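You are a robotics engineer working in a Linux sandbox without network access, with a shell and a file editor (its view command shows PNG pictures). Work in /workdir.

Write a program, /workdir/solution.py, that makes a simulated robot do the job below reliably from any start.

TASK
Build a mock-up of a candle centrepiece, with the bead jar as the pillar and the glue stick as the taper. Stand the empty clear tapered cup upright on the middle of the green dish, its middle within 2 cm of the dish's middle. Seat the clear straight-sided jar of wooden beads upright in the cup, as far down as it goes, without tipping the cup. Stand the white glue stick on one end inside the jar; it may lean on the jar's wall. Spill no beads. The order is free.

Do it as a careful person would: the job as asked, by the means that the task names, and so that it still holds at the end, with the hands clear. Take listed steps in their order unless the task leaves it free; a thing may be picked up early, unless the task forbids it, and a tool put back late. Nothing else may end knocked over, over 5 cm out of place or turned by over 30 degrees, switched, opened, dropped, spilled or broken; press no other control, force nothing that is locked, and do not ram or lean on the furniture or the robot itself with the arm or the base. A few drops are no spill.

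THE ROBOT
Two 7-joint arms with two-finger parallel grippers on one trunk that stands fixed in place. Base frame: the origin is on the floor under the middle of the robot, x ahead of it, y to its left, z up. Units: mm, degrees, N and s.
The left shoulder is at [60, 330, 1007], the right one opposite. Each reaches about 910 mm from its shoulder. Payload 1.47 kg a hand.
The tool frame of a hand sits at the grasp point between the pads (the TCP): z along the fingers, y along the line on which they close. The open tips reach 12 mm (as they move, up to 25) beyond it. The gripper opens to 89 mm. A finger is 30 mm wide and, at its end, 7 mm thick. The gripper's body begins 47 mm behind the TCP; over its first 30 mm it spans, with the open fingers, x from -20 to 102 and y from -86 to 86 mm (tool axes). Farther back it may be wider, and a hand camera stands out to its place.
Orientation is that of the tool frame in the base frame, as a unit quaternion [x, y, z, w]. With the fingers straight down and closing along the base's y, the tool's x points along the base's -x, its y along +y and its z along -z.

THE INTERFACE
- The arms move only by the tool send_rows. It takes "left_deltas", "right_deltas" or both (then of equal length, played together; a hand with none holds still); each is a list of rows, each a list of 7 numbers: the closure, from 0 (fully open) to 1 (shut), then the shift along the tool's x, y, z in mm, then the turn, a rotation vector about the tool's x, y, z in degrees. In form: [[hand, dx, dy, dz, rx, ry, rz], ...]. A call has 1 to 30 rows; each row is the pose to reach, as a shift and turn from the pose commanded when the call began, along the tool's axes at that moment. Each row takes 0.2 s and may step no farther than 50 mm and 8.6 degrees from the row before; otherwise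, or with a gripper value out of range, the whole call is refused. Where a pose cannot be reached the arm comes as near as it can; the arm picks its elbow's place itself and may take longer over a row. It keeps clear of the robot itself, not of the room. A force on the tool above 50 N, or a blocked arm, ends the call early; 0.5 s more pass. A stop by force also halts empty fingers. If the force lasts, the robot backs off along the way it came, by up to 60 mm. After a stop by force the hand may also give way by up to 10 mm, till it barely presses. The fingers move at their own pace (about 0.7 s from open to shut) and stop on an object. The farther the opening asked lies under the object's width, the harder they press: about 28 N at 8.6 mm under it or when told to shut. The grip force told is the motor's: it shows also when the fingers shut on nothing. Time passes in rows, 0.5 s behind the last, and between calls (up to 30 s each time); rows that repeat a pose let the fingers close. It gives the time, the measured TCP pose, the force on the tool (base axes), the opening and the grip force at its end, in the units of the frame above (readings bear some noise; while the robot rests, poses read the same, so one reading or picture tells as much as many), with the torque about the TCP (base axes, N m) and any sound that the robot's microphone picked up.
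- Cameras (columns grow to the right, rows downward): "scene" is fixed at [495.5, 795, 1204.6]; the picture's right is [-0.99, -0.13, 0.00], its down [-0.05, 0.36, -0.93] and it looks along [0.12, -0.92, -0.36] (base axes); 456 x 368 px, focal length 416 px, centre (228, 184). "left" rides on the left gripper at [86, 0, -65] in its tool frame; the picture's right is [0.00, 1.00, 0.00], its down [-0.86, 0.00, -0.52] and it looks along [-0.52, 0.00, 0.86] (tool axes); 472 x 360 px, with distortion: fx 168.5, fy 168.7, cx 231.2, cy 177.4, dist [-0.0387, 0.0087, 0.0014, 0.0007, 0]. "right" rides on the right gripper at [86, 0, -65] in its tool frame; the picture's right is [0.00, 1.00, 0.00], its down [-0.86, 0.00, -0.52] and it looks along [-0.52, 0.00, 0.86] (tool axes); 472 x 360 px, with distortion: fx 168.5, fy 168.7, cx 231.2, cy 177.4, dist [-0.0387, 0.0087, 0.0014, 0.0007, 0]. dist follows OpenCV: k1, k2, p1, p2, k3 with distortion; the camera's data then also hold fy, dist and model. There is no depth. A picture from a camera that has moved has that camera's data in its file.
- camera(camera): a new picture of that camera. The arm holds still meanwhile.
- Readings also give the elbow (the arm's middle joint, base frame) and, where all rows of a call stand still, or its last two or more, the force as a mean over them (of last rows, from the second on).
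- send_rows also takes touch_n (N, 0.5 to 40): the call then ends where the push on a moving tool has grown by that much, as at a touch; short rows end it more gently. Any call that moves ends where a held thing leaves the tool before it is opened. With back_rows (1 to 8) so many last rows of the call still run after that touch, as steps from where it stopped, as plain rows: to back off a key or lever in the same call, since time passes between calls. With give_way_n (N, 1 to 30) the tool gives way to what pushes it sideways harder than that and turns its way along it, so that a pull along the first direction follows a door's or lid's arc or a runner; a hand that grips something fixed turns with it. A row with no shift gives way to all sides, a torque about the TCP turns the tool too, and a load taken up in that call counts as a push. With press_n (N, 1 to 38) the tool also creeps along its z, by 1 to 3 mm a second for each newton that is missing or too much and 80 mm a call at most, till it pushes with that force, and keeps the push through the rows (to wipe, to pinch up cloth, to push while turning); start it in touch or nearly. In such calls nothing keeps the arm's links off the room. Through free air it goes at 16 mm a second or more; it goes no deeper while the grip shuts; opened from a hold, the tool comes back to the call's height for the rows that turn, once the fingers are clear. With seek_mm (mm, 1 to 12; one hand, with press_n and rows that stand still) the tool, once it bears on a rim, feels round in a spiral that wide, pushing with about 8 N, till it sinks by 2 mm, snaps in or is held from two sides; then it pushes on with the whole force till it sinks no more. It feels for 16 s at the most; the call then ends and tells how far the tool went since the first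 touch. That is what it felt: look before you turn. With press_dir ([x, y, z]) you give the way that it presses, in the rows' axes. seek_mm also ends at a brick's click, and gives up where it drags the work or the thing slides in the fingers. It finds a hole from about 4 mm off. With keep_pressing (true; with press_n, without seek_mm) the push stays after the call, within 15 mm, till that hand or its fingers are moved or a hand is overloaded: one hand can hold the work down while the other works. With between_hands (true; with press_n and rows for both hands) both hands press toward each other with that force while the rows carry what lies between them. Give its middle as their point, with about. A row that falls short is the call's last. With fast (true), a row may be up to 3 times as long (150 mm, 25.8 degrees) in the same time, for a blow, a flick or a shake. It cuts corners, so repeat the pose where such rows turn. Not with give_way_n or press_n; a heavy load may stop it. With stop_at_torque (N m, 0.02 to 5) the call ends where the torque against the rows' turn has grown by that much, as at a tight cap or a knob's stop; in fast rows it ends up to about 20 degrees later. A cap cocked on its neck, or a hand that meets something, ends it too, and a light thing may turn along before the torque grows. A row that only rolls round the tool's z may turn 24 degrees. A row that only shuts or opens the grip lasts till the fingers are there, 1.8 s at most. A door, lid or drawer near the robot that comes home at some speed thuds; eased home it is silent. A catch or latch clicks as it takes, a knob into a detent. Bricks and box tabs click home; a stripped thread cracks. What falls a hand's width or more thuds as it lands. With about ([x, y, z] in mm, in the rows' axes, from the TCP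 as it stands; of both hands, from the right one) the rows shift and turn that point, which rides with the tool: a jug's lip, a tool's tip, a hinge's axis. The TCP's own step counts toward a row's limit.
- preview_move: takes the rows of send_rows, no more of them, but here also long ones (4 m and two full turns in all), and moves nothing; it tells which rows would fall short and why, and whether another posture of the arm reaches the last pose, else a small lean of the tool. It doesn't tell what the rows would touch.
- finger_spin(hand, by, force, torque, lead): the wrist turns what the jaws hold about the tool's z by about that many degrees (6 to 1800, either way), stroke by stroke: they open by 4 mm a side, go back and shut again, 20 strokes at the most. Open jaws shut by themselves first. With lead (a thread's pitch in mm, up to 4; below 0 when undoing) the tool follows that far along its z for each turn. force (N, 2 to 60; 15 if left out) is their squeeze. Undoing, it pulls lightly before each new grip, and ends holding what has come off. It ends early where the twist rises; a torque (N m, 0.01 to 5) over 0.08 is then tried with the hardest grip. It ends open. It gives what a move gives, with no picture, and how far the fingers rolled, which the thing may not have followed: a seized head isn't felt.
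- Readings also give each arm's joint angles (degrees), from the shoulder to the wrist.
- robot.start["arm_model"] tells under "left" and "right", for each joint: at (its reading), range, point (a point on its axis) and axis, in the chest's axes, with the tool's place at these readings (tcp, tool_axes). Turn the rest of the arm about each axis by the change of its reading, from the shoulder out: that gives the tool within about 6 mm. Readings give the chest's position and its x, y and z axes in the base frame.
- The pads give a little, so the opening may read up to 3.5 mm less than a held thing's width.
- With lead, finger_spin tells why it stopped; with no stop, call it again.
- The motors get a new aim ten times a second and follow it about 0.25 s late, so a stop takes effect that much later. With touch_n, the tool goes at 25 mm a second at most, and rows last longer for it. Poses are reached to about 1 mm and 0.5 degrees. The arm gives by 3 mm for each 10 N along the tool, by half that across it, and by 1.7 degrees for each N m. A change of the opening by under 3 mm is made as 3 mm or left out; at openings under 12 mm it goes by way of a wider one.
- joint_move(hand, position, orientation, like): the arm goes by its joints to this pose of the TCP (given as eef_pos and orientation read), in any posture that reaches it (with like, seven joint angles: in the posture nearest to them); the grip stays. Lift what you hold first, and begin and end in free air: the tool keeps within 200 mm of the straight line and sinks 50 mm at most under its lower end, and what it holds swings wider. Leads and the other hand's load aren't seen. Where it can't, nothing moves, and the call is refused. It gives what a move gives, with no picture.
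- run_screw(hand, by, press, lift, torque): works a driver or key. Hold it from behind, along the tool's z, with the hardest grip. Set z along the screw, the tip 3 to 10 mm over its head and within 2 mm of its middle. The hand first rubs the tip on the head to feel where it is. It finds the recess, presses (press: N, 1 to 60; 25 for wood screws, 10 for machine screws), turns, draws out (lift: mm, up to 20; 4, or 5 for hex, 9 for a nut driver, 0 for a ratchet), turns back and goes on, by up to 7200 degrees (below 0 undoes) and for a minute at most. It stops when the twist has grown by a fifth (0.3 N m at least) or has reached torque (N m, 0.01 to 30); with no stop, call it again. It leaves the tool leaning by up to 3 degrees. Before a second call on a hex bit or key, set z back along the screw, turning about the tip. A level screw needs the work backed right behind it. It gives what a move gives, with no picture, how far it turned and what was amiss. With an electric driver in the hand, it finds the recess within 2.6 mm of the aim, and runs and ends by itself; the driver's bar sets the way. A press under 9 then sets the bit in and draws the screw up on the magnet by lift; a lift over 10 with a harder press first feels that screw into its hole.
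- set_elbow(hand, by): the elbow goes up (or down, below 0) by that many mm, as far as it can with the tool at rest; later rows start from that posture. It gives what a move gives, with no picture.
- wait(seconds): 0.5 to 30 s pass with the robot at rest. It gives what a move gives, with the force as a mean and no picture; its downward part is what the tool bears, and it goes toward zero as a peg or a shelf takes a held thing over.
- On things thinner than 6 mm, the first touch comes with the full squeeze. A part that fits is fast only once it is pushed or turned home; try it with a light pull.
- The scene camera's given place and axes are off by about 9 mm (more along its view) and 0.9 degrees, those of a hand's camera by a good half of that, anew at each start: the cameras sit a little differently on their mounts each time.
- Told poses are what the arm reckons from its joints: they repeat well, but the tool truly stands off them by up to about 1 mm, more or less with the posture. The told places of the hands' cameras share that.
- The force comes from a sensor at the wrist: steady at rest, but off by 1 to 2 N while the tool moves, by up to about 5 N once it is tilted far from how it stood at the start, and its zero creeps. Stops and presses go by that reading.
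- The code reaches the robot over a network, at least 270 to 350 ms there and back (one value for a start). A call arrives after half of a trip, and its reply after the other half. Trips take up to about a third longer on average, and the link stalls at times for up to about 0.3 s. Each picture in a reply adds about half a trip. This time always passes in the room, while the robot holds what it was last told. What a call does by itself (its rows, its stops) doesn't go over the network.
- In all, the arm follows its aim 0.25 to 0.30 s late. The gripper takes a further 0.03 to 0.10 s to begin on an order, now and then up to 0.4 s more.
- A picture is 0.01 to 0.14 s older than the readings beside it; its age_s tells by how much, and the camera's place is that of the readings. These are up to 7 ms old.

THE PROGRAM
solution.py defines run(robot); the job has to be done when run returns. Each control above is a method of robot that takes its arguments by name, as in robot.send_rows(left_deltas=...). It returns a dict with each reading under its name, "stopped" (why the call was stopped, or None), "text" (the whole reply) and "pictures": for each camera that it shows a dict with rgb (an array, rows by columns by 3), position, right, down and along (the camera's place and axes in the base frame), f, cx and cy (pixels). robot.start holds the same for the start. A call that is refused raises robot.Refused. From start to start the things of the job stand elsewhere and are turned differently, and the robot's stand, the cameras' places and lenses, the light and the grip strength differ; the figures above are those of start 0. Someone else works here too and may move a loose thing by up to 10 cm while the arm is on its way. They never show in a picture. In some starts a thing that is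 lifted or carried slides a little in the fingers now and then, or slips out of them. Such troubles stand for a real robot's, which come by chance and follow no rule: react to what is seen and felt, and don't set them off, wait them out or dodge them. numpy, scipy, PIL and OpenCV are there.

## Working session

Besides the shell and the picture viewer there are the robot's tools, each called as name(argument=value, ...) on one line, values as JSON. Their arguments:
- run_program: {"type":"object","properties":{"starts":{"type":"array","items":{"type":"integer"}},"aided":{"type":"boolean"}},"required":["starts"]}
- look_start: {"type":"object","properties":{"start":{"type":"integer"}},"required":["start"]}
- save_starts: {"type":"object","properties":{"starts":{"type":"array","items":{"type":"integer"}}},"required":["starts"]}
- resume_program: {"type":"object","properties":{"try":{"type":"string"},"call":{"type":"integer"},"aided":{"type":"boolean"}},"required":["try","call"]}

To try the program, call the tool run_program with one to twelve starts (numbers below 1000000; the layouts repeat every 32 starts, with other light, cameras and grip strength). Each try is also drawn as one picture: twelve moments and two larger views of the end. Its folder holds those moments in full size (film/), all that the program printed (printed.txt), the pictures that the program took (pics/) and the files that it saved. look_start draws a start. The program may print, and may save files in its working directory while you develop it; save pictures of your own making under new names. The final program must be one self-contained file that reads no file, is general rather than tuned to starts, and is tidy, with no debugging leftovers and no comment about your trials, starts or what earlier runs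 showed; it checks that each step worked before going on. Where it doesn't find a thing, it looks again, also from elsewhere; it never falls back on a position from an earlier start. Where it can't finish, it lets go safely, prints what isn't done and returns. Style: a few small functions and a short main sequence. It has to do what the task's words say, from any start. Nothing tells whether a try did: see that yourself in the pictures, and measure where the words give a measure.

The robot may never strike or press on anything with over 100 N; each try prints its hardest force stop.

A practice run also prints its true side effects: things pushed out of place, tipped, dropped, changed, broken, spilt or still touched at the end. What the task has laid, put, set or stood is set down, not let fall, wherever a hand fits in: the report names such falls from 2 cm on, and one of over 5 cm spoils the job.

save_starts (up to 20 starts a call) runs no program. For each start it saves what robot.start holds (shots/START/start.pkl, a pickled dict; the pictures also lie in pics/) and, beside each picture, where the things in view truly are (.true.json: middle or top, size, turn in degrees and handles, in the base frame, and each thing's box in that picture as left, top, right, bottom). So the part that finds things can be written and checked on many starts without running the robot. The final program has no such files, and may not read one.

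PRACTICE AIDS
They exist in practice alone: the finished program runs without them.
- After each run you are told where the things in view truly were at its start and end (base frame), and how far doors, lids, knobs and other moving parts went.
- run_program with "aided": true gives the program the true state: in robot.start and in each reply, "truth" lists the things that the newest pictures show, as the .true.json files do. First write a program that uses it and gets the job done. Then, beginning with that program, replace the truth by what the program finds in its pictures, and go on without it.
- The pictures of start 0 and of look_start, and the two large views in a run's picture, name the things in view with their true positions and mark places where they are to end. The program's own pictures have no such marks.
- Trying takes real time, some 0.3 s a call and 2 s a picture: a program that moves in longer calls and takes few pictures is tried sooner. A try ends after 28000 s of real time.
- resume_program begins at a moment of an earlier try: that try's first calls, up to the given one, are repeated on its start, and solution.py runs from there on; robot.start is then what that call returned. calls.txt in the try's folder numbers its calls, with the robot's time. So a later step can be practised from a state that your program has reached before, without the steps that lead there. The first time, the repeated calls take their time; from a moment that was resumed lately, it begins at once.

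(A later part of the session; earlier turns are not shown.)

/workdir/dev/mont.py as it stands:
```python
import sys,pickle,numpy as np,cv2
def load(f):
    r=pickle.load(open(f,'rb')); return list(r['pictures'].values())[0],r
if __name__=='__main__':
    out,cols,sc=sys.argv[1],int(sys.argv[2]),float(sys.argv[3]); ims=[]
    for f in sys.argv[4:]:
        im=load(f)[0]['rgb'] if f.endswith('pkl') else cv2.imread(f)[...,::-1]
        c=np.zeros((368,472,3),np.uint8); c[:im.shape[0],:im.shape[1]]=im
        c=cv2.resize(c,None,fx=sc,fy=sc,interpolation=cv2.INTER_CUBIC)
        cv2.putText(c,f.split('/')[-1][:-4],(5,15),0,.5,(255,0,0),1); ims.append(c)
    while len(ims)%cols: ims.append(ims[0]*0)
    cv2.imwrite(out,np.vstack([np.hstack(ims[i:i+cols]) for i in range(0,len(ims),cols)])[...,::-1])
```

View /workdir/dev/m.png

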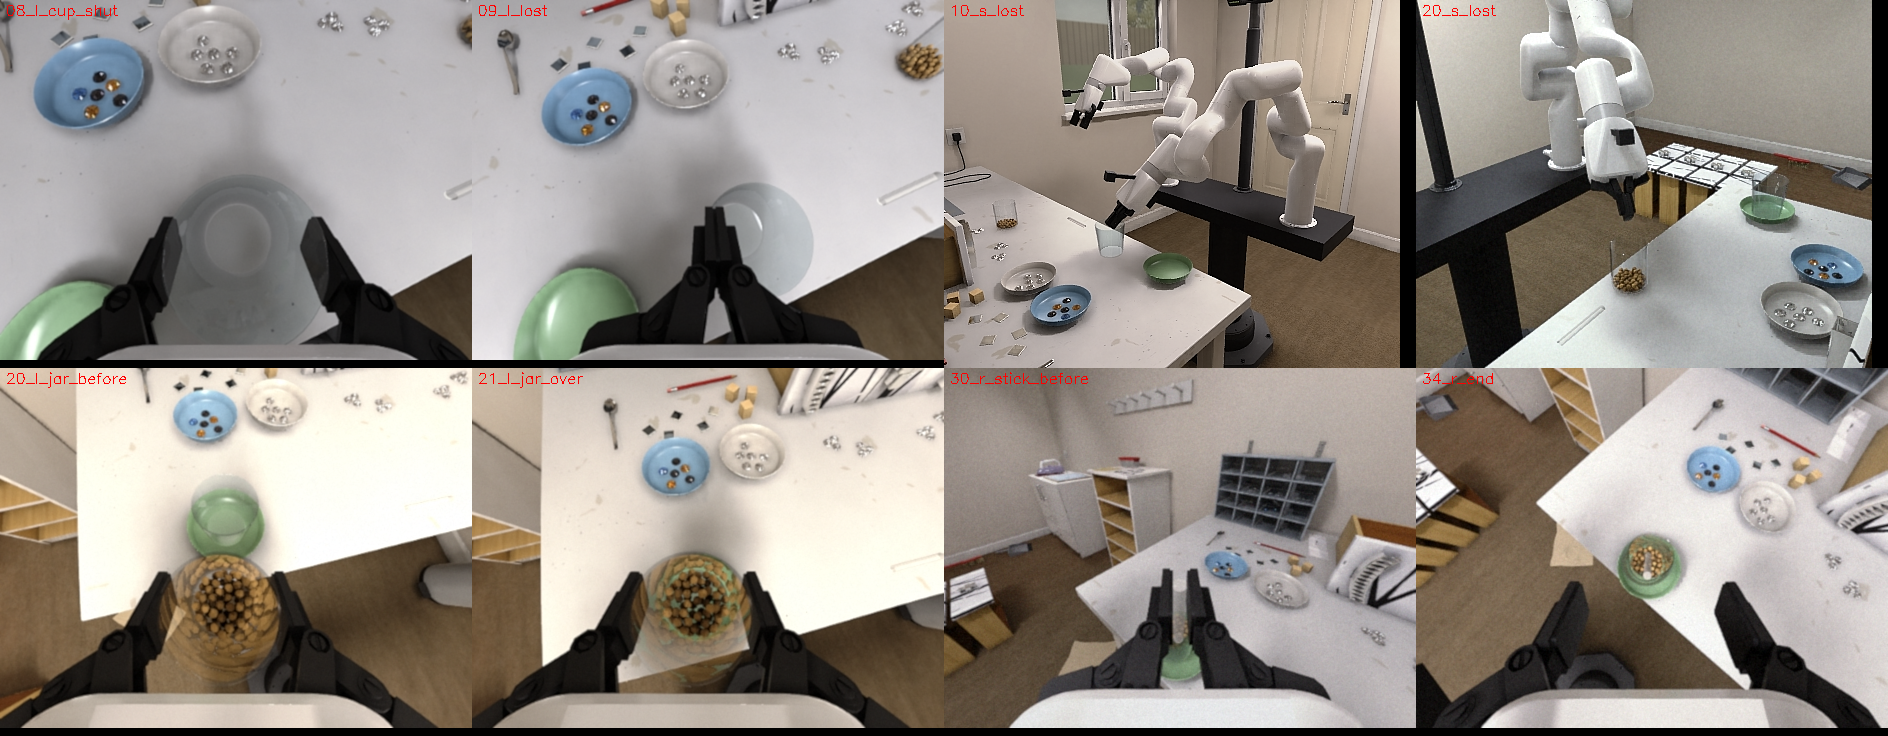

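```bash
cd /workdir
python3 - <<'E'
import sys,glob; sys.path.insert(0,'dev')
from mont import *
ims=[]
for f in [glob.glob('runs/006_start0/*l_calib*')[0],glob.glob('runs/006_start3/*r_calib*')[0]]:
    im=load(f)[0]['rgb'][190:360,60:420]
    im=(255*(im/255.)**0.6).astype(np.uint8)
    ims.append(cv2.resize(im,None,fx=4,fy=4,interpolation=cv2.INTER_CUBIC))
cv2.imwrite('dev/m.png',np.vstack(ims)[...,::-1])
E
```

```text
(no output)
```

View /workdir/dev/m.png

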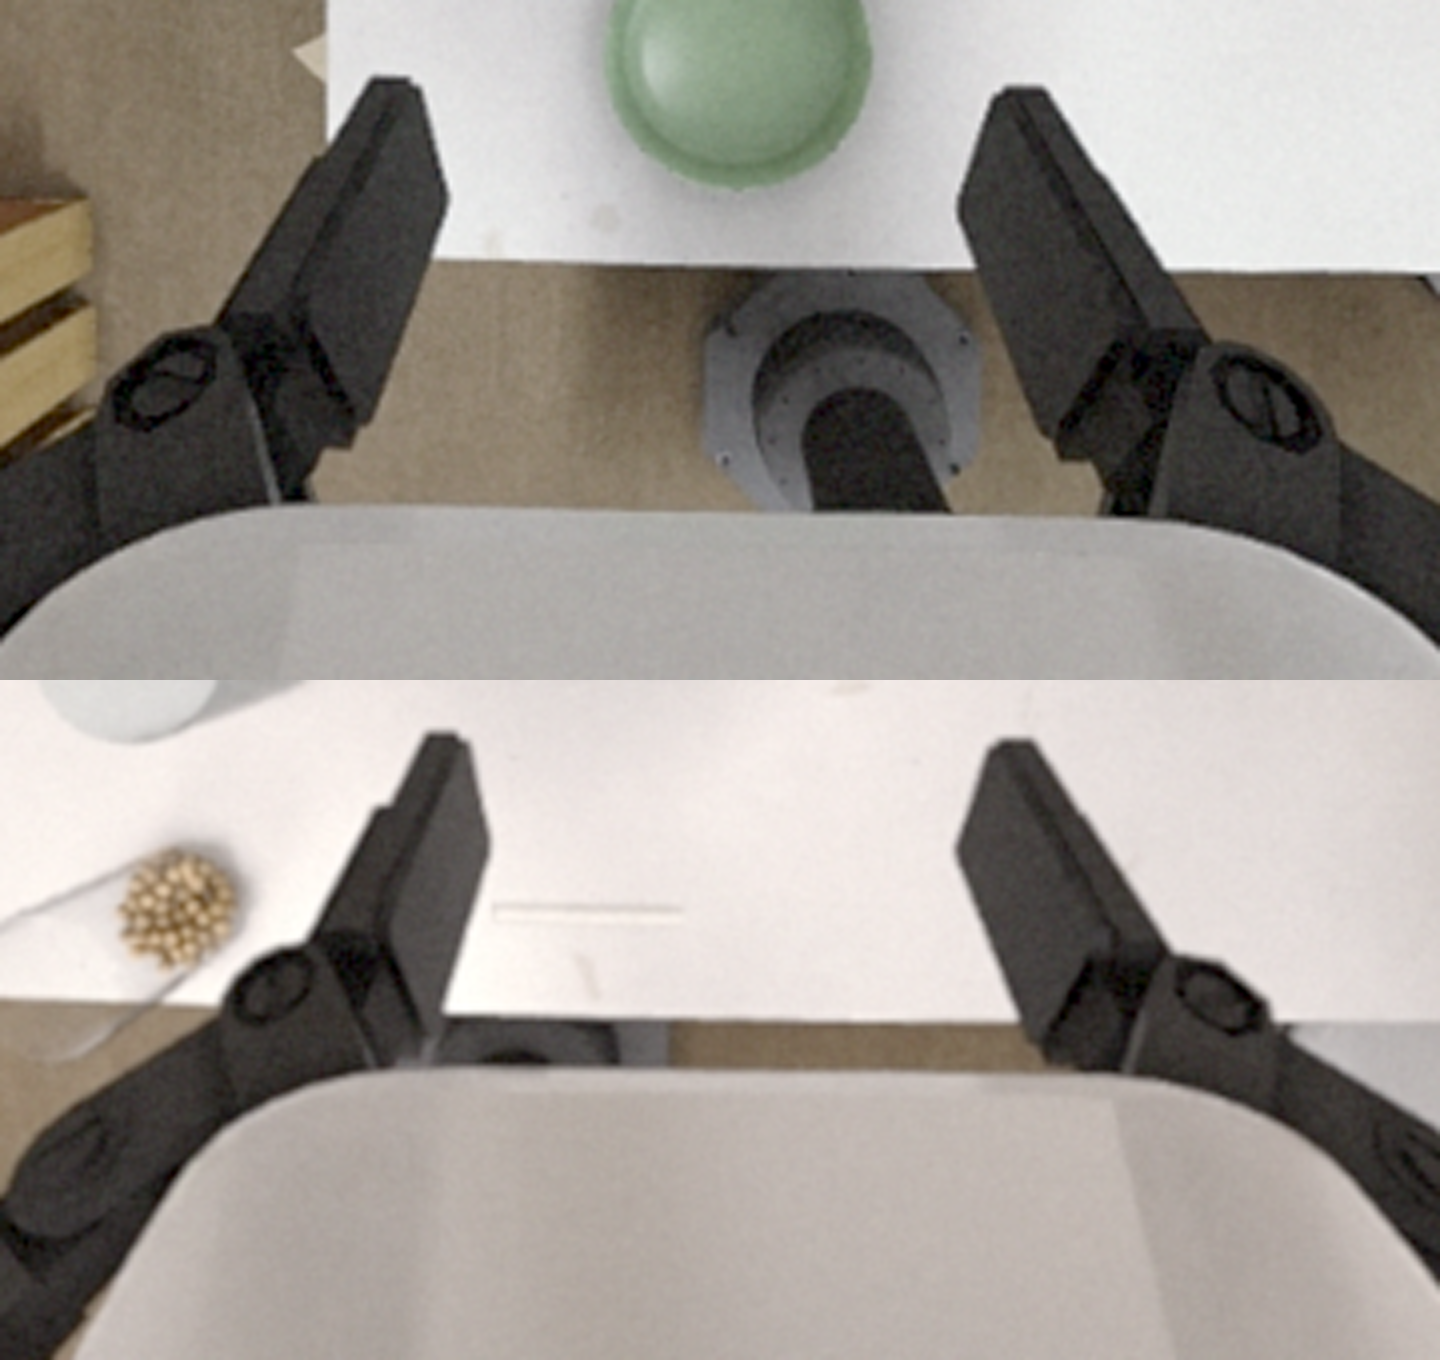

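```bash
cd /workdir; python3 - <<'E'
import sys,glob,pickle; sys.path.insert(0,'dev')
from mont import *
from scipy.spatial.transform import Rotation as Rot
np.set_printoptions(precision=2,suppress=True,linewidth=150)
for f in sorted(glob.glob('runs/006_start1/*_l_*.pkl'))[:14:2]:
    pic,r=load(f); p,q,o=r['arm']; R=Rot.from_quat(q)
    print(f[16:],R.inv().apply(pic['position']-p),R.inv().apply(pic['along'])*100,R.inv().apply(pic['right'])*100,pic['age_s'])
for s in range(0,32,4):
    d=pickle.load(open(f'shots/{s}/start.pkl','rb'))
    for c in ('left','right'):
        pic=d['pictures'][c]; R=Rot.from_quat(d[c+'_orientation'])
        print(s,c,R.inv().apply(pic['position']-d[c+'_eef_pos']),R.inv().apply(pic['along'])*100,pic['f'],pic['cx'],pic['cy'],pic['dist']*100,pic['rgb'].shape)
E
```

```text
01_l_survey.pkl [ 86.44  -1.09 -65.07] [-51.63  -0.12  85.64] [ -0.25 100.01  -0.  ] 0.113
05_l_cup_far.pkl [ 85.29  -1.46 -65.09] [-51.79  -0.11  85.54] [  0.08 100.     0.16] 0.11
07_l_cup_far.pkl [ 85.73  -1.06 -66.02] [-51.62  -0.11  85.65] [ -0.09 100.     0.08] 0.096
09_l_cup_at.pkl [ 86.32  -0.63 -65.42] [-51.67  -0.03  85.62] [ -0.1  100.01  -0.02] 0.115
11_l_cup_up.pkl [ 86.29  -1.35 -65.81] [-51.62  -0.1   85.65] [  0.   100.     0.11] 0.121
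13_l_cup_over.pkl [ 86.49  -1.14 -65.01] [-51.78  -0.03  85.56] [ -0.11 100.    -0.04] 0.106
15_l_cup_left.pkl [ 85.45  -1.6  -65.39] [-51.79  -0.08  85.55] [-0.14 99.99  0.01] 0.109
0 left [ 87.9   0.2 -65.3] [-51.76   0.01  85.56] 168.5 231.2 177.4 [-3.87  0.87  0.14  0.07  0.  ] (360, 472, 3)
0 right [ 86.5  -0.1 -64.8] [-51.77   0.11  85.55] 168.5 231.2 177.4 [-3.87  0.87  0.14  0.07  0.  ] (360, 472, 3)
4 left [ 87.4    1.43 -65.2 ] [-51.84   0.12  85.52] 168.5 231.2 177.4 [-3.87  0.87  0.14  0.07  0.  ] (360, 472, 3)
4 right [ 86.37   0.3  -65.17] [-51.71   0.07  85.59] 168.5 231.2 177.4 [-3.87  0.87  0.14  0.07  0.  ] (360, 472, 3)
8 left [ 87.4  -1.1 -64.9] [-51.79   0.1   85.55] 168.5 231.2 177.4 [-3.87  0.87  0.14  0.07  0.  ] (360, 472, 3)
8 right [ 86.5   -0.27 -65.  ] [-51.61   0.1   85.65] 168.5 231.2 177.4 [-3.87  0.87  0.14  0.07  0.  ] (360, 472, 3)
12 left [ 86.9    1.04 -65.  ] [-51.66  -0.07  85.62] 168.5 231.2 177.4 [-3.87  0.87  0.14  0.07  0.  ] (360, 472, 3)
12 right [ 86.6   0.  -64.7] [-51.61  -0.12  85.66] 168.5 231.2 177.4 [-3.87  0.87  0.14  0.07  0.  ] (360, 472, 3)
16 left [ 85.6  -1.1 -65.2] [-51.81  -0.02  85.53] 168.5 231.2 177.4 [-3.87  0.87  0.14  0.07  0.  ] (360, 472, 3)
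16 right [ 86.    -0.27 -64.9 ] [-51.81   0.01  85.53] 168.5 231.2 177.4 [-3.87  0.87  0.14  0.07  0.  ] (360, 472, 3)
20 left [ 86.5  -1.2 -65. ] [-51.63   0.07  85.64] 168.5 231.2 177.4 [-3.87  0.87  0.14  0.07  0.  ] (360, 472, 3)
20 right [ 86.2   -0.03 -64.9 ] [-51.6    0.08  85.67] 168.5 231.2 177.4 [-3.87  0.87  0.14  0.07  0.  ] (360, 472, 3)
24 left [ 87.4    0.49 -65.2 ] [-51.66   0.02  85.62] 168.5 231.2 177.4 [-3.87  0.87  0.14  0.07  0.  ] (360, 472, 3)
24 right [ 86.7    0.17 -64.8 ] [-51.63  -0.09  85.63] 168.5 231.2 177.4 [-3.87  0.87  0.14  0.07  0.  ] (360, 472, 3)
28 left [ 87.4    0.57 -64.9 ] [-51.73  -0.02  85.58] 168.5 231.2 177.4 [-3.87  0.87  0.14  0.07  0.  ] (360, 472, 3)
28 right [ 86.5  -0.1 -64.9] [-51.83  -0.    85.52] 168.5 231.2 177.4 [-3.87  0.87  0.14  0.07  0.  ] (360, 472, 3)
```

```bash
cd /workdir; cat > dev/v0.py <<'E'
import numpy as np, cv2, pickle, glob
from scipy.spatial.transform import Rotation as Rot
from scipy.optimize import minimize, least_squares
from scipy.ndimage import map_coordinates
class View:
    def __init__(s,pic,mount=np.zeros(6)):
        s.pic=pic; s.image=pic['rgb'].astype(np.float32); s.remount(mount)
    def remount(s,mount):
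        pic=s.pic; axes=np.array([pic['right'],pic['down'],pic['along']]).T
        s.place=pic['position']+axes@mount[:3]; s.axes=axes@Rot.from_rotvec(mount[3:],degrees=True).as_matrix(); return s
    def pixels(s,P):
        q=(P-s.place)@s.axes; d=np.maximum(q[...,2],1); x,y=q[...,0]/d,q[...,1]/d
        k1,k2,p1,p2,_=s.pic.get('dist',np.zeros(5)); r=x*x+y*y; g=1+k1*r+k2*r*r
        return np.stack([s.pic['f']*(x*g+2*p1*x*y+p2*(r+2*x*x))+s.pic['cx'], s.pic.get('fy',s.pic['f'])*(y*g+2*p2*x*y+p1*(r+2*y*y))+s.pic['cy']],-1)
    def at(s,uv,img):
        return map_coordinates(img,[uv[...,1],uv[...,0]],order=1,mode='nearest')
    def top(s,c,half,z,step=1.):
        g=np.arange(-half,half+step/2,step); X,Y=np.meshgrid(c[0]-g,c[1]-g,indexing='ij')
        uv=s.pixels(np.stack([X,Y,X*0+z],-1)).astype(np.float32)
        return cv2.remap(s.image,uv[...,0],uv[...,1],cv2.INTER_CUBIC)
def load(f):
    r=pickle.load(open(f,'rb')); pic=list(r['pictures'].values())[0]
    T={t['name'].split()[-1]:t for t in r.get('truth',[]) if t['name'] in('rinsing cup','bead jar','green dish','glue stick')}
    p,q,o=r['arm']; return pic,T,(p,Rot.from_quat(q),o)
def finger_model(m,y0=44.4):
    a,b,c,t,z,z2=m   # top x, pad top x, pad bottom x, thickness, tip z, pad tip z
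    segs=[((a,y0+2.5,z),(a,y0+t-.5,z)),((b-2,y0,z2),(c+2,y0,z2)),((c,y0,z2-2),(c,y0,-16)),((a,y0+t,z-1),(a,y0+t,z-10))]
    out=[]
    for sg in (1,-1):
        for k,(p,q) in enumerate(segs):
            n=[5,10,10,8][k]
            out.append(np.linspace(p,q,n)*[1,sg,1])
    return out
M0=np.array([15,14,-14,7,12,12.])
def edge_points(v,segs,arm,grey,reach=2.5):
    p,R,_=arm; res=[]
    for i,S in enumerate(segs):
        uv=v.pixels(R.apply(S)+p); t=uv[-1]-uv[0]; n=np.array([-t[1],t[0]])/np.linalg.norm(t)
        o=np.arange(-reach,reach+.01,.1)
        U=uv[:,None]+o[None,:,None]*n
        g=np.abs(v.at(U+n*.7,grey)-v.at(U-n*.7,grey)); 
        w=np.maximum(g-0.7*g.max(1,keepdims=True),0)+1e-9
        res.append((uv+((w*o).sum(1)/w.sum(1))[:,None]*n,n))
    return res
def coarse(pic,arm,segs):
    v=View(pic); p,R,_=arm; grey=cv2.GaussianBlur(np.log(v.image.mean(2)+10),(0,0),1)
    P=R.apply(np.vstack(segs))+p
    N=[]
    for i,S in enumerate(segs):
        uv=v.pixels(R.apply(S)+p); t=uv[-1]-uv[0]; n=np.array([-t[1],t[0]])/np.linalg.norm(t)
        mid=v.pixels(R.apply([5,46*np.sign(S[0,1]),0])+p)
        if (uv.mean(0)-mid)@n<0: n=-n
        N+= [n]*len(S)
    N=np.array(N); g=np.arange(-18,18.1,1.); G=np.stack(np.meshgrid(g,g,g),-1).reshape(-1,3)
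    uv=v.pixels(P[None]-(G@v.axes.T)[:,None])
    sc=np.minimum(v.at(uv+N*1.5,grey)-v.at(uv-N*1.5,grey),.6).mean(1)
    return G[sc.argmax()],sc.max()
def calib(pic,arm,m=M0,info=False):
    segs=finger_model(m); t,sc=coarse(pic,arm,segs); x=np.r_[t,0,0,0]; v=View(pic); grey=v.image.mean(2); p,R,_=arm
    for it in range(3):
        E=edge_points(v.remount(x),segs,arm,grey)
        def f(x):
            v.remount(x); return np.concatenate([(v.pixels(R.apply(S)+p)-e)@n for S,(e,n) in zip(segs,E)]+[x[3:]*1.5])
        r=least_squares(f,x,loss='soft_l1',f_scale=.5); x=r.x
    return (x,sc,r.fun,E) if info else x
if __name__=='__main__':
    np.set_printoptions(precision=2,suppress=True,linewidth=170)
    for s in [0,1,3,4,5,6,7,8]:
        for f in glob.glob(f'runs/006_start{s}/*_l_cup_far*')[:1]+glob.glob(f'runs/006_start{s}/*calib*'):
            pic,T,arm=load(f); x,sc,fun,E=calib(pic,arm,info=True)
            idx=np.cumsum([5,10,10,8]*2)
            print(s,f[-16:],x,round(sc,2),np.array([a.mean() for a in np.split(fun,idx)[:8]]))
E
python3 dev/v0.py
```

```text
0 0/03_l_calib.pkl [-3.31 -1.33  1.37 -0.92 -0.06 -0.78] 0.58 [-0.19 -0.11 -0.42  0.6   0.14  0.12  0.26 -0.33]
0 0/04_r_calib.pkl [-0.22 -0.41 -4.39 -0.84 -0.03  0.32] 0.53 [-0.06 -0.06 -0.4   0.39  0.15  0.08  0.55 -0.49]
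1 07_l_cup_far.pkl [-0.43 -2.26  7.46 -0.71  0.32  0.62] 0.51 [-0.18 -0.38 -0.39  0.81  0.17  0.07  0.33 -0.33]
1 1/03_l_calib.pkl [-0.62 -1.96  7.49 -0.9   0.3   0.59] 0.57 [-0.16 -0.14 -0.42  0.61  0.15  0.06  0.37 -0.39]
1 1/04_r_calib.pkl [ 2.53 -2.62 -4.71 -0.89 -0.02 -0.27] 0.48 [-0.19 -0.16 -0.42  0.56  0.12  0.27  0.72 -0.63]
3 05_l_cup_far.pkl [-1.69  1.73  7.38 -0.98  0.15 -0.17] 0.6 [-0.31 -0.16 -0.33  0.56  0.06  0.07  0.37 -0.37]
3 3/03_l_calib.pkl [-1.03  2.03  7.18 -0.88  0.19 -0.27] 0.6 [-0.32 -0.16 -0.32  0.58  0.03  0.05  0.35 -0.31]
3 3/04_r_calib.pkl [ -6.73   2.68 -18.2   -0.34  -0.01  -0.7 ] 0.6 [-0.17 -0.1  -0.16  0.27  0.03  0.04  0.07 -0.07]
4 05_l_cup_far.pkl [-6.08 -6.35  4.24 -0.86  0.18 -0.12] 0.52 [-0.28 -0.32 -0.45  0.78  0.13  0.08  0.17 -0.19]
4 4/03_l_calib.pkl [-5.68 -5.6   3.87 -0.43  0.17 -0.04] 0.59 [-0.22 -0.15 -0.26  0.53  0.11  0.06  0.13 -0.13]
4 4/04_r_calib.pkl [-1.8  -3.94  3.2  -0.78  0.08  0.19] 0.54 [-0.1  -0.09 -0.34  0.38  0.09  0.05  0.31 -0.27]
5 05_l_cup_far.pkl [ 7.76 -0.22  3.1  -0.41  0.17  0.01] 0.6 [-0.2  -0.13 -0.09  0.19  0.03  0.04  0.27 -0.28]
5 5/03_l_calib.pkl [ 6.98 -0.21  2.83 -0.38  0.17  0.5 ] 0.56 [-0.23 -0.21 -0.18  0.35  0.04  0.01  0.35 -0.3 ]
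5 5/04_r_calib.pkl [ 6.56 -0.07  9.35 -0.94  0.04 -0.2 ] 0.56 [-0.16 -0.09 -0.28  0.32  0.09  0.08  0.39 -0.52]
6 05_l_cup_far.pkl [ 1.16  4.84  0.55 -0.94  0.29  0.38] 0.57 [-0.18 -0.16 -0.47  1.28  0.14  0.03  0.38 -0.29]
6 6/03_l_calib.pkl [ 0.3   5.06  0.35 -0.7   0.41  0.45] 0.58 [-0.14 -0.13 -0.34  0.49  0.12  0.05  0.44 -0.4 ]
6 6/04_r_calib.pkl [-1.57 -4.05  0.18 -0.18 -0.11 -0.03] 0.54 [ 0.01  0.   -0.21  0.16  0.13  0.08  0.09 -0.36]
7 05_l_cup_far.pkl [ 1.36 -1.07 -4.84 -0.51  0.21  0.15] 0.57 [-0.13 -0.32 -0.35  0.49  0.15  0.08  0.34 -0.37]
7 7/03_l_calib.pkl [ 1.25 -0.97 -4.68 -0.52  0.13  0.21] 0.55 [-0.15 -0.15 -0.55  0.48  0.13  0.07  0.35 -0.36]
7 7/04_r_calib.pkl [-3.53 -2.32 -1.22 -0.42  0.16 -0.23] 0.49 [-0.12 -0.08 -0.32  0.32  0.04  0.06  0.41 -0.19]
8 05_l_cup_far.pkl [ 1.44 -7.53  5.41 -0.14  0.19 -0.03] 0.5 [-0.17 -0.36 -0.22  0.49  0.21  0.1   0.03 -0.09]
8 8/03_l_calib.pkl [ 1.06 -8.65  4.94 -0.13  0.09 -0.03] 0.54 [-0.09 -0.18 -0.56  0.45  0.19  0.11  0.11 -0.17]
8 8/04_r_calib.pkl [ 2.64 -1.19  4.39 -1.36  0.    0.18] 0.51 [-0.13 -0.13 -0.36  0.43  0.18  0.11  0.51 -0.55]
```

```bash
cd /workdir; cat > dev/tops.py <<'E'
import sys; sys.path.insert(0,'dev')
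from v0 import *
rows=[]
spec=[('cup_far','cup',850),('cup_near','cup',850),('cup_left.','cup',854),('jar_before','cup',854),('jar_near','jar',845),('jar_up','jar',None),('jar_left.','jar',None),('stick_far','stick',765),('stick_mid','stick',765)]
for s in [0,1,3,5,7,8]:
    M={c:calib(*load(glob.glob(f'runs/006_start{s}/*_{c}_calib*')[0])[::2]) for c in 'lr'}
    row=[]
    for n,k,z in spec:
        f=sorted(glob.glob(f'runs/006_start{s}/*_{n}*'))[-1 if k!='stick' else 0]; pic,T,arm=load(f); v=View(pic,M[f.split('/')[-1][3]])
        im=v.top(T[k]['centre'],70,z or T[k]['centre'][2]+42,.7)
        row.append(im)
    rows.append(np.hstack(row))
cv2.imwrite('dev/m.png',np.clip(np.vstack(rows),0,255).astype(np.uint8)[...,::-1])
E
python3 dev/tops.py
```

```text
(no output)
```

View /workdir/dev/m.png

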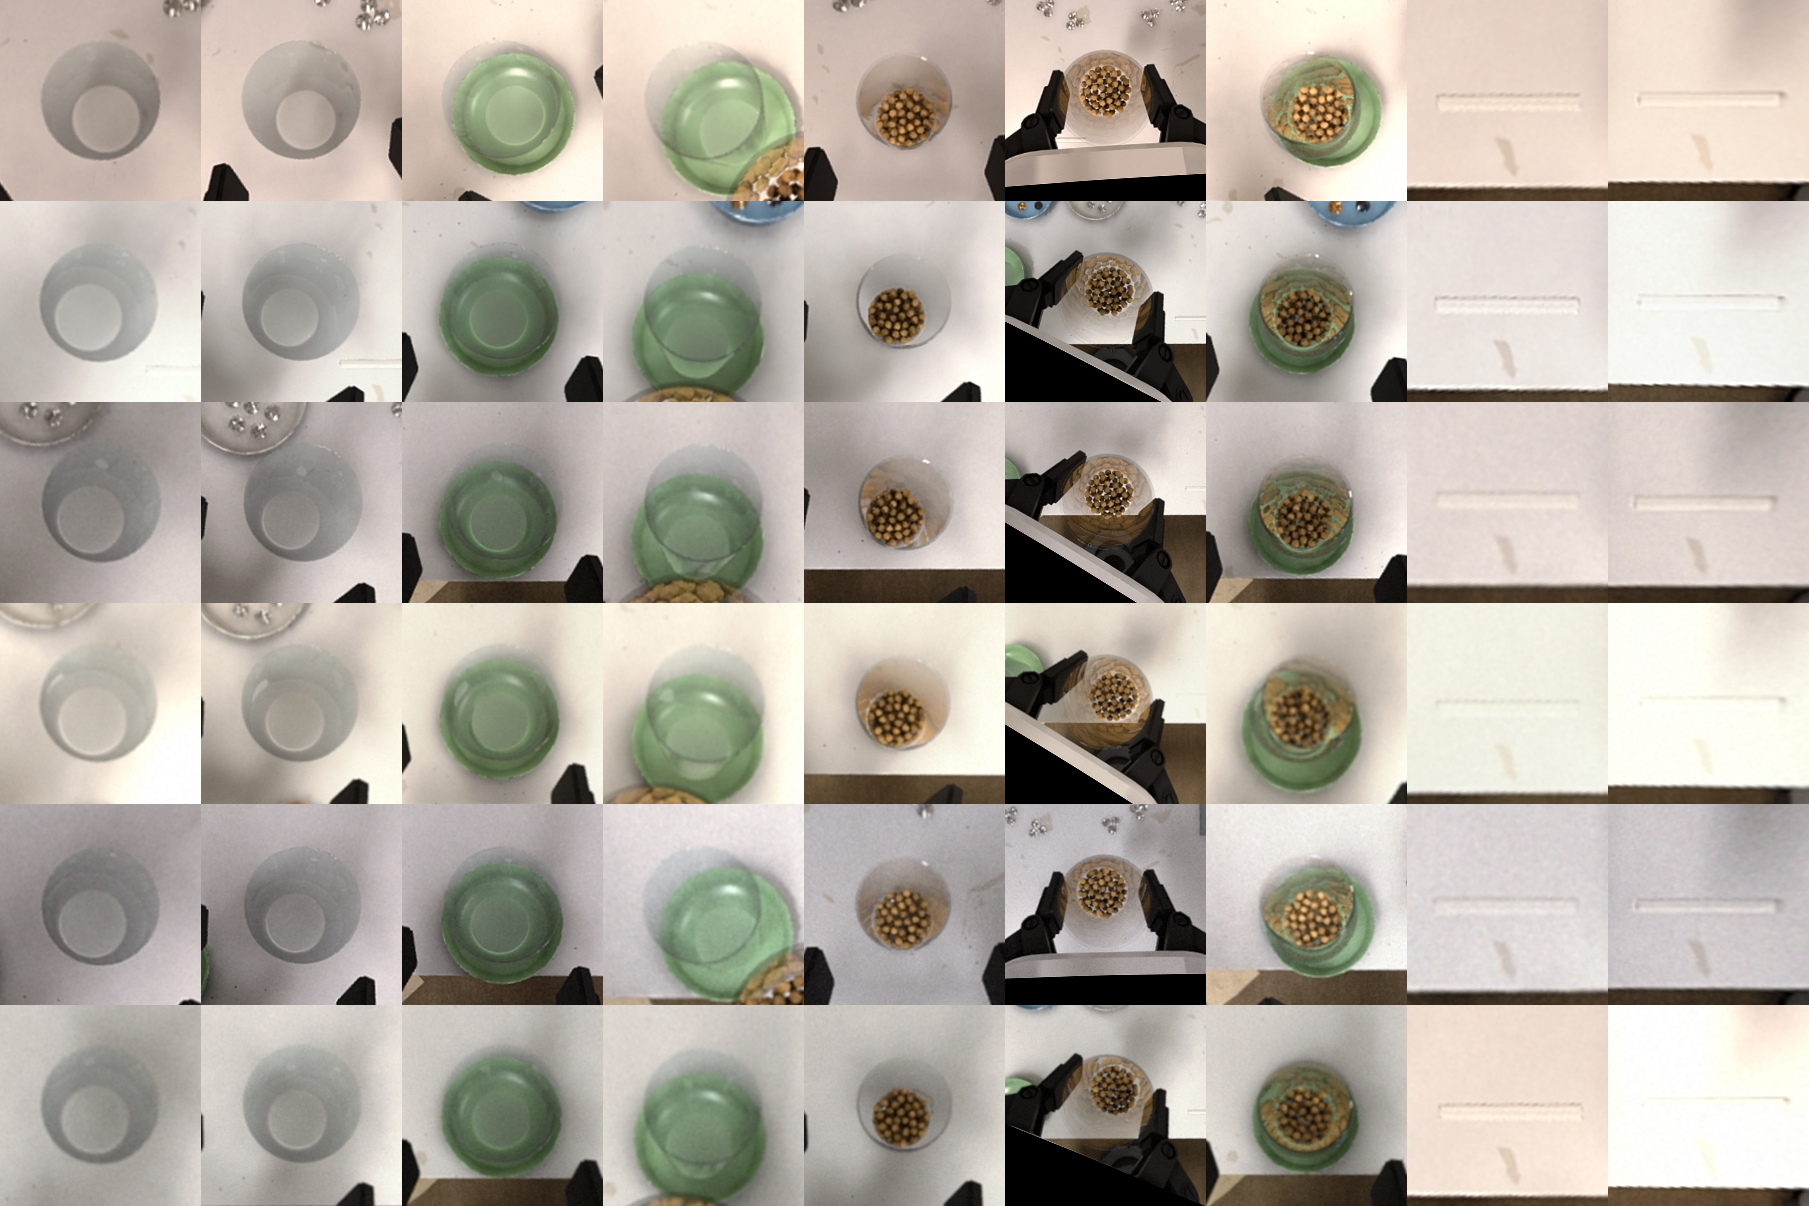

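```bash
cd /workdir
cat > dev/v1.py <<'E'
import sys; sys.path.insert(0,'dev')
from v0 import *
def ring_score(field,radius,cap,step,blur=1.0):
    "field falls towards the inside"
    f=cv2.GaussianBlur(field,(0,0),blur/step); gy,gx=np.gradient(f,step)
    k=1/np.maximum(np.hypot(gx,gy),cap)
    n=int(radius/step)+4; Y,X=np.mgrid[-n:n+1,-n:n+1]*step; r=np.hypot(X,Y)+1e-6
    w=np.exp(-.5*((r-radius)/(.7*step))**2); w/=w.sum()
    return cv2.filter2D(gx*k,-1,w*X/r)+cv2.filter2D(gy*k,-1,w*Y/r)
def peak(S,c,half,step,lim):
    g=np.arange(-half,half+step/2,step); ok=np.hypot(*np.meshgrid(g,g))<=lim
    i,j=np.unravel_index(np.where(ok,S,-9).argmax(),S.shape)
    def sub(a,b,c): return np.clip(.5*(a-c)/(a-2*b+c-1e-9),-.5,.5)
    return np.array([c[0]-g[i]-step*sub(*S[i-1:i+2,j]),c[1]-g[j]-step*sub(*S[i,j-1:j+2])]),S[i,j]
def ring(v,kind,c,z,lim,radius=None,step=1.,cap=None,blur=1.):
    R={'cup':41.3,'dish':63.2,'jar':33.8}[kind] if radius is None else radius
    half=round((lim+R+8)/step)*step; im=np.log(np.maximum(v.top(c,half,z,step),0)+10)
    if kind=='dish': f=-(im[...,1]-np.maximum(im[...,0],im[...,2])); cp=.02
    else: f=im[...,0]*.6+im[...,1]*.4; cp=.015
    return peak(ring_score(f,R,cap or cp,step,blur),c,half,step,lim)
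def runs(pats=('runs/006_start*',)):
    return [d for p in pats for d in sorted(glob.glob(p))]
def mounts(d):
    return {c:calib(*load(glob.glob(f'{d}/*_{c}_calib*')[0])[::2]) for c in 'lr'}
if __name__=='__main__':
    np.set_printoptions(precision=2,suppress=True,linewidth=170)
    out={}
    for d in runs():
        M=mounts(d)
        for n,k in [('survey','cup'),('survey','dish'),('cup_far','cup'),('cup_near','cup'),('cup_at','cup'),('cup_over','dish'),('cup_left.','cup'),('cup_left2','cup'),('cup_left2','dish'),('jar_before','cup'),('jar_over','cup'),('jar_over','dish'),('jar_down','dish'),('jar_far','jar'),('jar_near','jar'),('jar_at','jar'),('jar_up','jar'),('jar_left.','jar')]:
            for f in sorted(glob.glob(f'{d}/*_{n}*'))[-1:]:
                pic,T,arm=load(f); v=View(pic,M[f.split('/')[-1][3]])
                if k not in T: continue
                c=np.array(T[k]['centre']); z=c[2]+{'cup':45,'dish':12,'jar':42}[k]
                p,sc=ring(v,k,c,z,120)
                out.setdefault((n,k),[]).append('%5.1f %5.1f %.2f'%(*(p-c[:2]),sc))
    for k,v in out.items(): print('%-16s'%' '.join(k),'|'.join(v))
E
python3 dev/v1.py
```

```text
survey cup        -6.1  -1.3 0.67| -4.1  -2.7 0.66| 51.7  92.9 0.51|-13.2 -73.9 0.47| -9.8  -7.2 0.54| -4.2  -6.2 0.54| -4.8  -5.0 0.58|-10.1 -11.3 0.77
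survey dish       -6.4 -15.8 0.56| -4.9 -10.0 0.49|  2.1 -14.9 0.55| -5.0 -12.0 0.48| -5.1 -11.5 0.79| 67.7 -92.5 0.11| -3.4  -7.6 0.88|-12.2 -22.4 0.37
cup_far cup       -0.3   0.0 0.99| -0.8   1.2 0.95| -0.4  -0.6 0.88|  0.8   0.4 0.98|  0.2   1.3 0.94| -0.0   0.7 0.96| -1.3   0.1 0.98|  0.5   0.2 0.98
cup_near cup       0.6   0.4 0.98| -0.5   0.8 0.98|  0.6   0.0 0.79|  1.2  -0.4 0.99| -0.0   1.3 0.97|  0.0   0.8 0.97| -0.8  -0.6 0.98|  0.8  -0.5 0.99
cup_at cup        81.5  88.5 0.45| 12.2  12.3 0.73|  8.1   9.7 0.64|  8.9  10.5 0.70| 11.8  12.8 0.64|  9.1  10.8 0.66| 12.2  12.2 0.70| 13.0 -18.4 0.58
cup_over dish     -0.3  -0.1 1.00| -0.3   0.5 0.99| -0.0   0.2 0.95|  0.8   2.0 0.88| -0.2   0.3 0.99| -0.6  -0.3 0.96|  0.0   0.2 0.98
cup_left. cup    -12.9  -7.9 0.97| -9.5   1.6 0.99| -9.5   1.3 0.97| -9.2   0.8 0.99|-11.4  -0.6 0.98|-10.9  -0.6 0.97| -6.2  -0.9 0.98
cup_left2 cup      0.5   0.2 0.77|-10.4   2.6 0.77|  0.3   0.4 0.88|  1.0   1.3 0.93| -0.2   1.8 0.75| -0.7   0.6 0.84|  0.8   0.8 0.75
cup_left2 dish     0.0  -0.7 1.00| -1.8   1.2 1.00| -0.7   0.6 0.99| -0.4   2.4 0.99| -1.6   1.0 1.00| -3.0   0.2 0.99| -1.1   0.6 0.99
jar_before cup    -1.4  -1.5 0.78| 92.8 -37.5 0.93| -1.2   0.2 0.92| -1.4  -1.1 0.83| -1.6   0.7 0.91| -1.6   0.6 0.85
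jar_over cup      -9.4  -2.4 0.54|113.5 -40.3 0.57|  3.0  -9.3 0.61|-22.8   2.8 0.54|  4.5  -9.7 0.53| 10.5 -10.2 0.61
jar_over dish     -1.9  -1.4 0.56|-21.2   8.7 0.27| -1.3  -0.6 0.54|  1.5   0.9 0.32| -0.7   1.7 0.39| -1.4   0.2 0.56
jar_down dish     -1.0  -0.1 0.40| -0.7  -0.2 0.61|  0.4  -1.6 0.44|  1.1   1.9 0.31|  0.1   1.3 0.63|  0.2  -0.3 0.56
jar_far jar       -2.6  -0.6 0.98| -1.0   2.0 0.95| -1.5   1.1 0.98| -1.0   2.3 0.98| -1.6   2.4 0.93| -2.3   1.4 0.98| -0.7   0.7 0.95
jar_near jar      -2.0   0.3 0.96| -0.5   1.1 0.94| -2.0   0.8 0.97| -1.2   2.6 0.97| -1.2   1.4 0.95| -1.0   1.3 0.95| -0.4   0.3 0.99
jar_at jar         3.6  -0.2 0.61|115.3  15.6 0.78| 15.7   6.2 0.62| 20.1 -13.6 0.62| 18.2 -14.9 0.62|  3.2  -0.0 0.58| 24.1  -9.8 0.65
jar_up jar        -4.1  12.9 0.47|  8.7  11.1 0.47|-11.6  -9.5 0.52|108.5  52.0 0.47|113.1  40.4 0.46| 98.1  43.6 0.46
jar_left. jar     -5.2  -4.8 0.77| 82.8 -30.2 0.97| -5.2   1.1 0.71| -8.8   6.2 0.65| -6.9  -1.6 0.77| -1.9   0.8 0.75
```

```bash
cd /workdir; cat > dev/bundle.py <<'E'
import sys; sys.path.insert(0,'dev')
from v1 import *
from scipy.sparse import lil_matrix
np.set_printoptions(precision=2,suppress=True,linewidth=170)
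TH=np.linspace(0,2*np.pi,56,endpoint=False); U=np.c_[np.cos(TH),np.sin(TH),0*TH]
KZ={'cup':45,'dish':12.5,'jar':42.5}; KR={'cup':41.3,'dish':63.2,'jar':33.8}
def fm(m,y0=44.4):
    a,b,c,t,z,z2,c2,t2,dy,a2=m
    y0=y0+dy
    segs=[((a,y0+2.5,z),(a,y0+t-.5,z)),((b-2,y0,z2),(c+2,y0,z2)),((c,y0,z2-2),(c2,y0,-16)),((a,y0+t,z-1),(a2,y0+t2,z-10))]
    return [np.linspace(p,q,n)*[1,sg,1] for sg in (1,-1) for n,(p,q) in zip([5,10,10,8],segs)]
cams=[]
for d in runs():
    for c in 'lr':
        pic,T,arm=load(glob.glob(f'{d}/*_{c}_calib*')[0]); x,sc,fun,E=calib(pic,arm,info=True); obs=[]
        for f in sorted(glob.glob(f'{d}/*_{c}_*.pkl')):
            n=f.split('/')[-1][5:-4]
            ks={'survey':['dish','cup'],'calib':['dish','cup'],'cup_far':['cup','dish'],'cup_near':['cup','dish'],'jar_far':['jar'],'jar_near':['jar'],'cup_over':['dish'],'cup_before':['dish'],'cup_left2':['dish']}.get(n,[])
            if not ks: continue
            p2,T2,_=load(f); v=View(p2,x)
            for k in ks:
                if k not in T2: continue
                c0=np.array(T2[k]['centre']); c0[2]=T2[k]['foot_top_z'][1]
                p,sc=ring(v,k,c0,c0[2],10)
                if sc<.88: continue
                im=np.log(v.image+10); fld=-(im[...,1]-np.maximum(im[...,0],im[...,2])) if k=='dish' else im[...,0]*.6+im[...,1]*.4
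                o=np.arange(-2,2.01,.1); P=np.r_[p,c0[2]]+U[:,None]*(KR[k]+o)[None,:,None]
                g=v.at(v.pixels(P+U[:,None]*.8),fld)-v.at(v.pixels(P-U[:,None]*.8),fld)
                w=np.maximum(g-.7*g.max(1,keepdims=True),0)+1e-9; oo=(w*o).sum(1)/w.sum(1)
                uv=v.pixels(np.r_[p,c0[2]]+U*(KR[k]+oo)[:,None]); nn=v.pixels(np.r_[p,c0[2]]+U*(KR[k]+oo+1)[:,None])-uv; nn/=(nn**2).sum(1,keepdims=True)
                obs.append((v,k,c0,uv,nn))
        if len(obs)>=3: cams.append((View(pic),arm,E,obs,x,d[-7:]+c))
m0=np.r_[15,14,-14,7,12,12,-14,7,0,15.]
def res(X,split=False):
    m=X[:10]; R=dict(zip(KR,X[10:13])); segs=fm(m); out=[]
    for i,(v,(p,Q,_),E,obs,x0,nm) in enumerate(cams):
        x=X[13+6*i:19+6*i]; v.remount(x)
        r=[(v.pixels(Q.apply(S)+p)-e)@n for S,(e,n) in zip(segs,E)]+[x[3:]*1.0]
        for w,k,c0,uv,nn in obs: r.append(((w.remount(x).pixels(c0+U*R[k])-uv)*nn).sum(1)*.25)
        out.append(np.concatenate(r))
    out.append((m-m0)*.3)
    return out if split else np.concatenate(out)
X0=np.r_[m0,list(KR.values()),np.concatenate([c[4] for c in cams])]
o=res(X0,1); S=lil_matrix((sum(map(len,o)),len(X0))); S[:,:13]=1; a=0
for i in range(len(cams)): S[a:a+len(o[i]),13+6*i:19+6*i]=1; a+=len(o[i])
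r=least_squares(res,X0,jac_sparsity=S,loss='soft_l1',f_scale=.4,x_scale='jac',max_nfev=60)
print(r.x[:13]); o=res(r.x,1)
for i,c in enumerate(cams): print(c[5],len(c[3]),r.x[13+6*i:19+6*i],c[4],np.array([a.mean() for a in np.split(o[i],np.cumsum([5,10,10,8]*2))[:8]]))
E
time python3 dev/bundle.py
```

```text
[ 16.1   13.68 -14.24   6.84   9.26  10.22 -14.38   6.79   0.39  16.35  42.06  63.62  34.15]
_start0r 8 [ 0.05  0.84 -7.41 -0.37 -0.13  0.37] [-0.22 -0.41 -4.39 -0.84 -0.03  0.32] [ 0.08 -0.04 -0.12 -0.   -0.07  0.1   0.28 -0.07]
_start1l 11 [-1.42 -0.23  4.26 -0.09  0.63  0.46] [-0.62 -1.96  7.49 -0.9   0.3   0.59] [ 0.06 -0.04 -0.07  0.13  0.08 -0.01  0.09  0.01]
_start3l 7 [-1.59  3.08  4.23 -0.48  0.38 -0.39] [-1.03  2.03  7.18 -0.88  0.19 -0.27] [ 0.   -0.15  0.08  0.07 -0.02 -0.12 -0.01  0.06]
_start4l 4 [-6.44 -5.16  1.19 -0.45  0.43 -0.18] [-5.68 -5.6   3.87 -0.43  0.17 -0.04] [ 0.03 -0.02  0.11 -0.08  0.07 -0.12 -0.12  0.2 ]
_start5l 9 [ 5.26  0.57 -0.37 -0.1   0.95  0.31] [ 6.98 -0.21  2.83 -0.38  0.17  0.5 ] [ 0.03  0.05  0.21  0.07 -0.14 -0.02 -0.07  0.07]
_start6l 9 [-0.42  6.4  -2.79 -0.17  0.69  0.29] [ 0.3   5.06  0.35 -0.7   0.41  0.45] [ 0.11 -0.09  0.03  0.11  0.2  -0.12  0.13 -0.  ]
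_start7l 7 [ 1.34  1.37 -8.2   0.52  0.06  0.15] [ 1.25 -0.97 -4.68 -0.52  0.13  0.21] [ 0.02 -0.17 -0.31  0.16  0.15 -0.09  0.09 -0.04]
_start8l 9 [ 0.92 -7.35  1.75  0.39  0.16 -0.06] [ 1.06 -8.65  4.94 -0.13  0.09 -0.03] [ 0.03 -0.01 -0.27  0.07  0.12 -0.04 -0.14  0.32]
real	0m8.830s
user	0m7.424s
sys	0m1.544s
```

```bash
cd /workdir; cat > dev/tint.py <<'E'
import sys; sys.path.insert(0,'dev')
from v1 import *
rows=[]
for s in [0,1,3,4,5,8]:
    M=mounts(f'runs/006_start{s}'); row=[]
    for c in 'lr':
        pic,T,arm=load(glob.glob(f'runs/006_start{s}/*_{c}_survey*')[0]); v=View(pic,M[c])
        im=v.top([750,0],400,800,2)[90:320]; L=cv2.GaussianBlur(np.log(np.maximum(im,0)+10),(0,0),1.5)
        br=L.mean(2)>np.percentile(L.mean(2),70); L=L-np.median(L[br],0)
        t=L[...,1]-L[...,0]; u=L[...,2]-L[...,0]
        row+=[im,np.dstack([128+t*1500]*3)]
        if 'cup' in T:
            i=int((1150-T['cup']['centre'][0])/2)-90; j=int((400-T['cup']['centre'][1])/2)
            if 0<j<400: print(s,c,'cup',L[i-8:i+8,j-8:j+8].mean((0,1)).round(3),end=' ')
        if 'jar' in T:
            L2=np.log(np.maximum(v.top(T['jar']['centre'],18,775,2),0)+10)-np.median(np.log(np.maximum(im,0)+10)[br],0); print('beads',L2.mean((0,1)).round(2),L2.mean(2).std().round(2),end=' ')
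        if 'dish' in T:
            L2=np.log(np.maximum(v.top(T['dish']['centre'],30,775,2),0)+10)-np.median(np.log(np.maximum(im,0)+10)[br],0); print('dish',L2.mean((0,1)).round(2),end=' ')
        print()
    rows.append(np.hstack(row))
cv2.imwrite('dev/m.png',np.clip(np.vstack(rows),0,255).astype(np.uint8)[...,::-1])
E
python3 dev/tint.py
```

```text
0 l cup [-0.351 -0.287 -0.289] beads [-3.09 -3.08 -3.09] 0.0 dish [-0.34 -0.13 -0.36] 
0 r cup [-0.209 -0.199 -0.188] beads [-0.45 -0.64 -0.9 ] 0.27 dish [-0.26 -0.06 -0.27] 
1 l cup [-0.381 -0.325 -0.324] beads [-3.12 -3.08 -3.06] 0.0 dish [-0.27 -0.06 -0.29] 
1 r cup [-0.082 -0.086 -0.089] beads [-0.4  -0.6  -0.94] 0.37 dish [-0.18 -0.02 -0.22] 
3 l cup [-0.452 -0.402 -0.404] beads [-0.53 -0.7  -1.  ] 0.27 dish [-0.36 -0.16 -0.39] 
3 r cup [-0.336 -0.305 -0.301] beads [-0.52 -0.7  -0.98] 0.19 dish [-0.57 -0.37 -0.58] 
4 l cup [-0.377 -0.357 -0.367] beads [-3.12 -3.1  -3.11] 0.0 dish [-0.34 -0.13 -0.36] 
4 r cup [-0.566 -0.516 -0.523] beads [-0.59 -0.81 -1.23] 0.28 dish [-0.74 -0.57 -0.76] 
5 l cup [-0.441 -0.394 -0.39 ] beads [-0.48 -0.67 -1.  ] 0.2 dish [-0.53 -0.32 -0.56] 
5 r cup [-0.277 -0.267 -0.258] beads [-0.45 -0.66 -0.95] 0.24 dish [-0.42 -0.25 -0.47] 
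8 l cup [-0.339 -0.307 -0.308] beads [-0.45 -0.63 -0.98] 0.23 dish [-0.28 -0.07 -0.3 ] 
8 r cup [-0.39  -0.346 -0.341] beads [-0.48 -0.66 -1.01] 0.43 dish [-1.79 -1.65 -1.72] 
```

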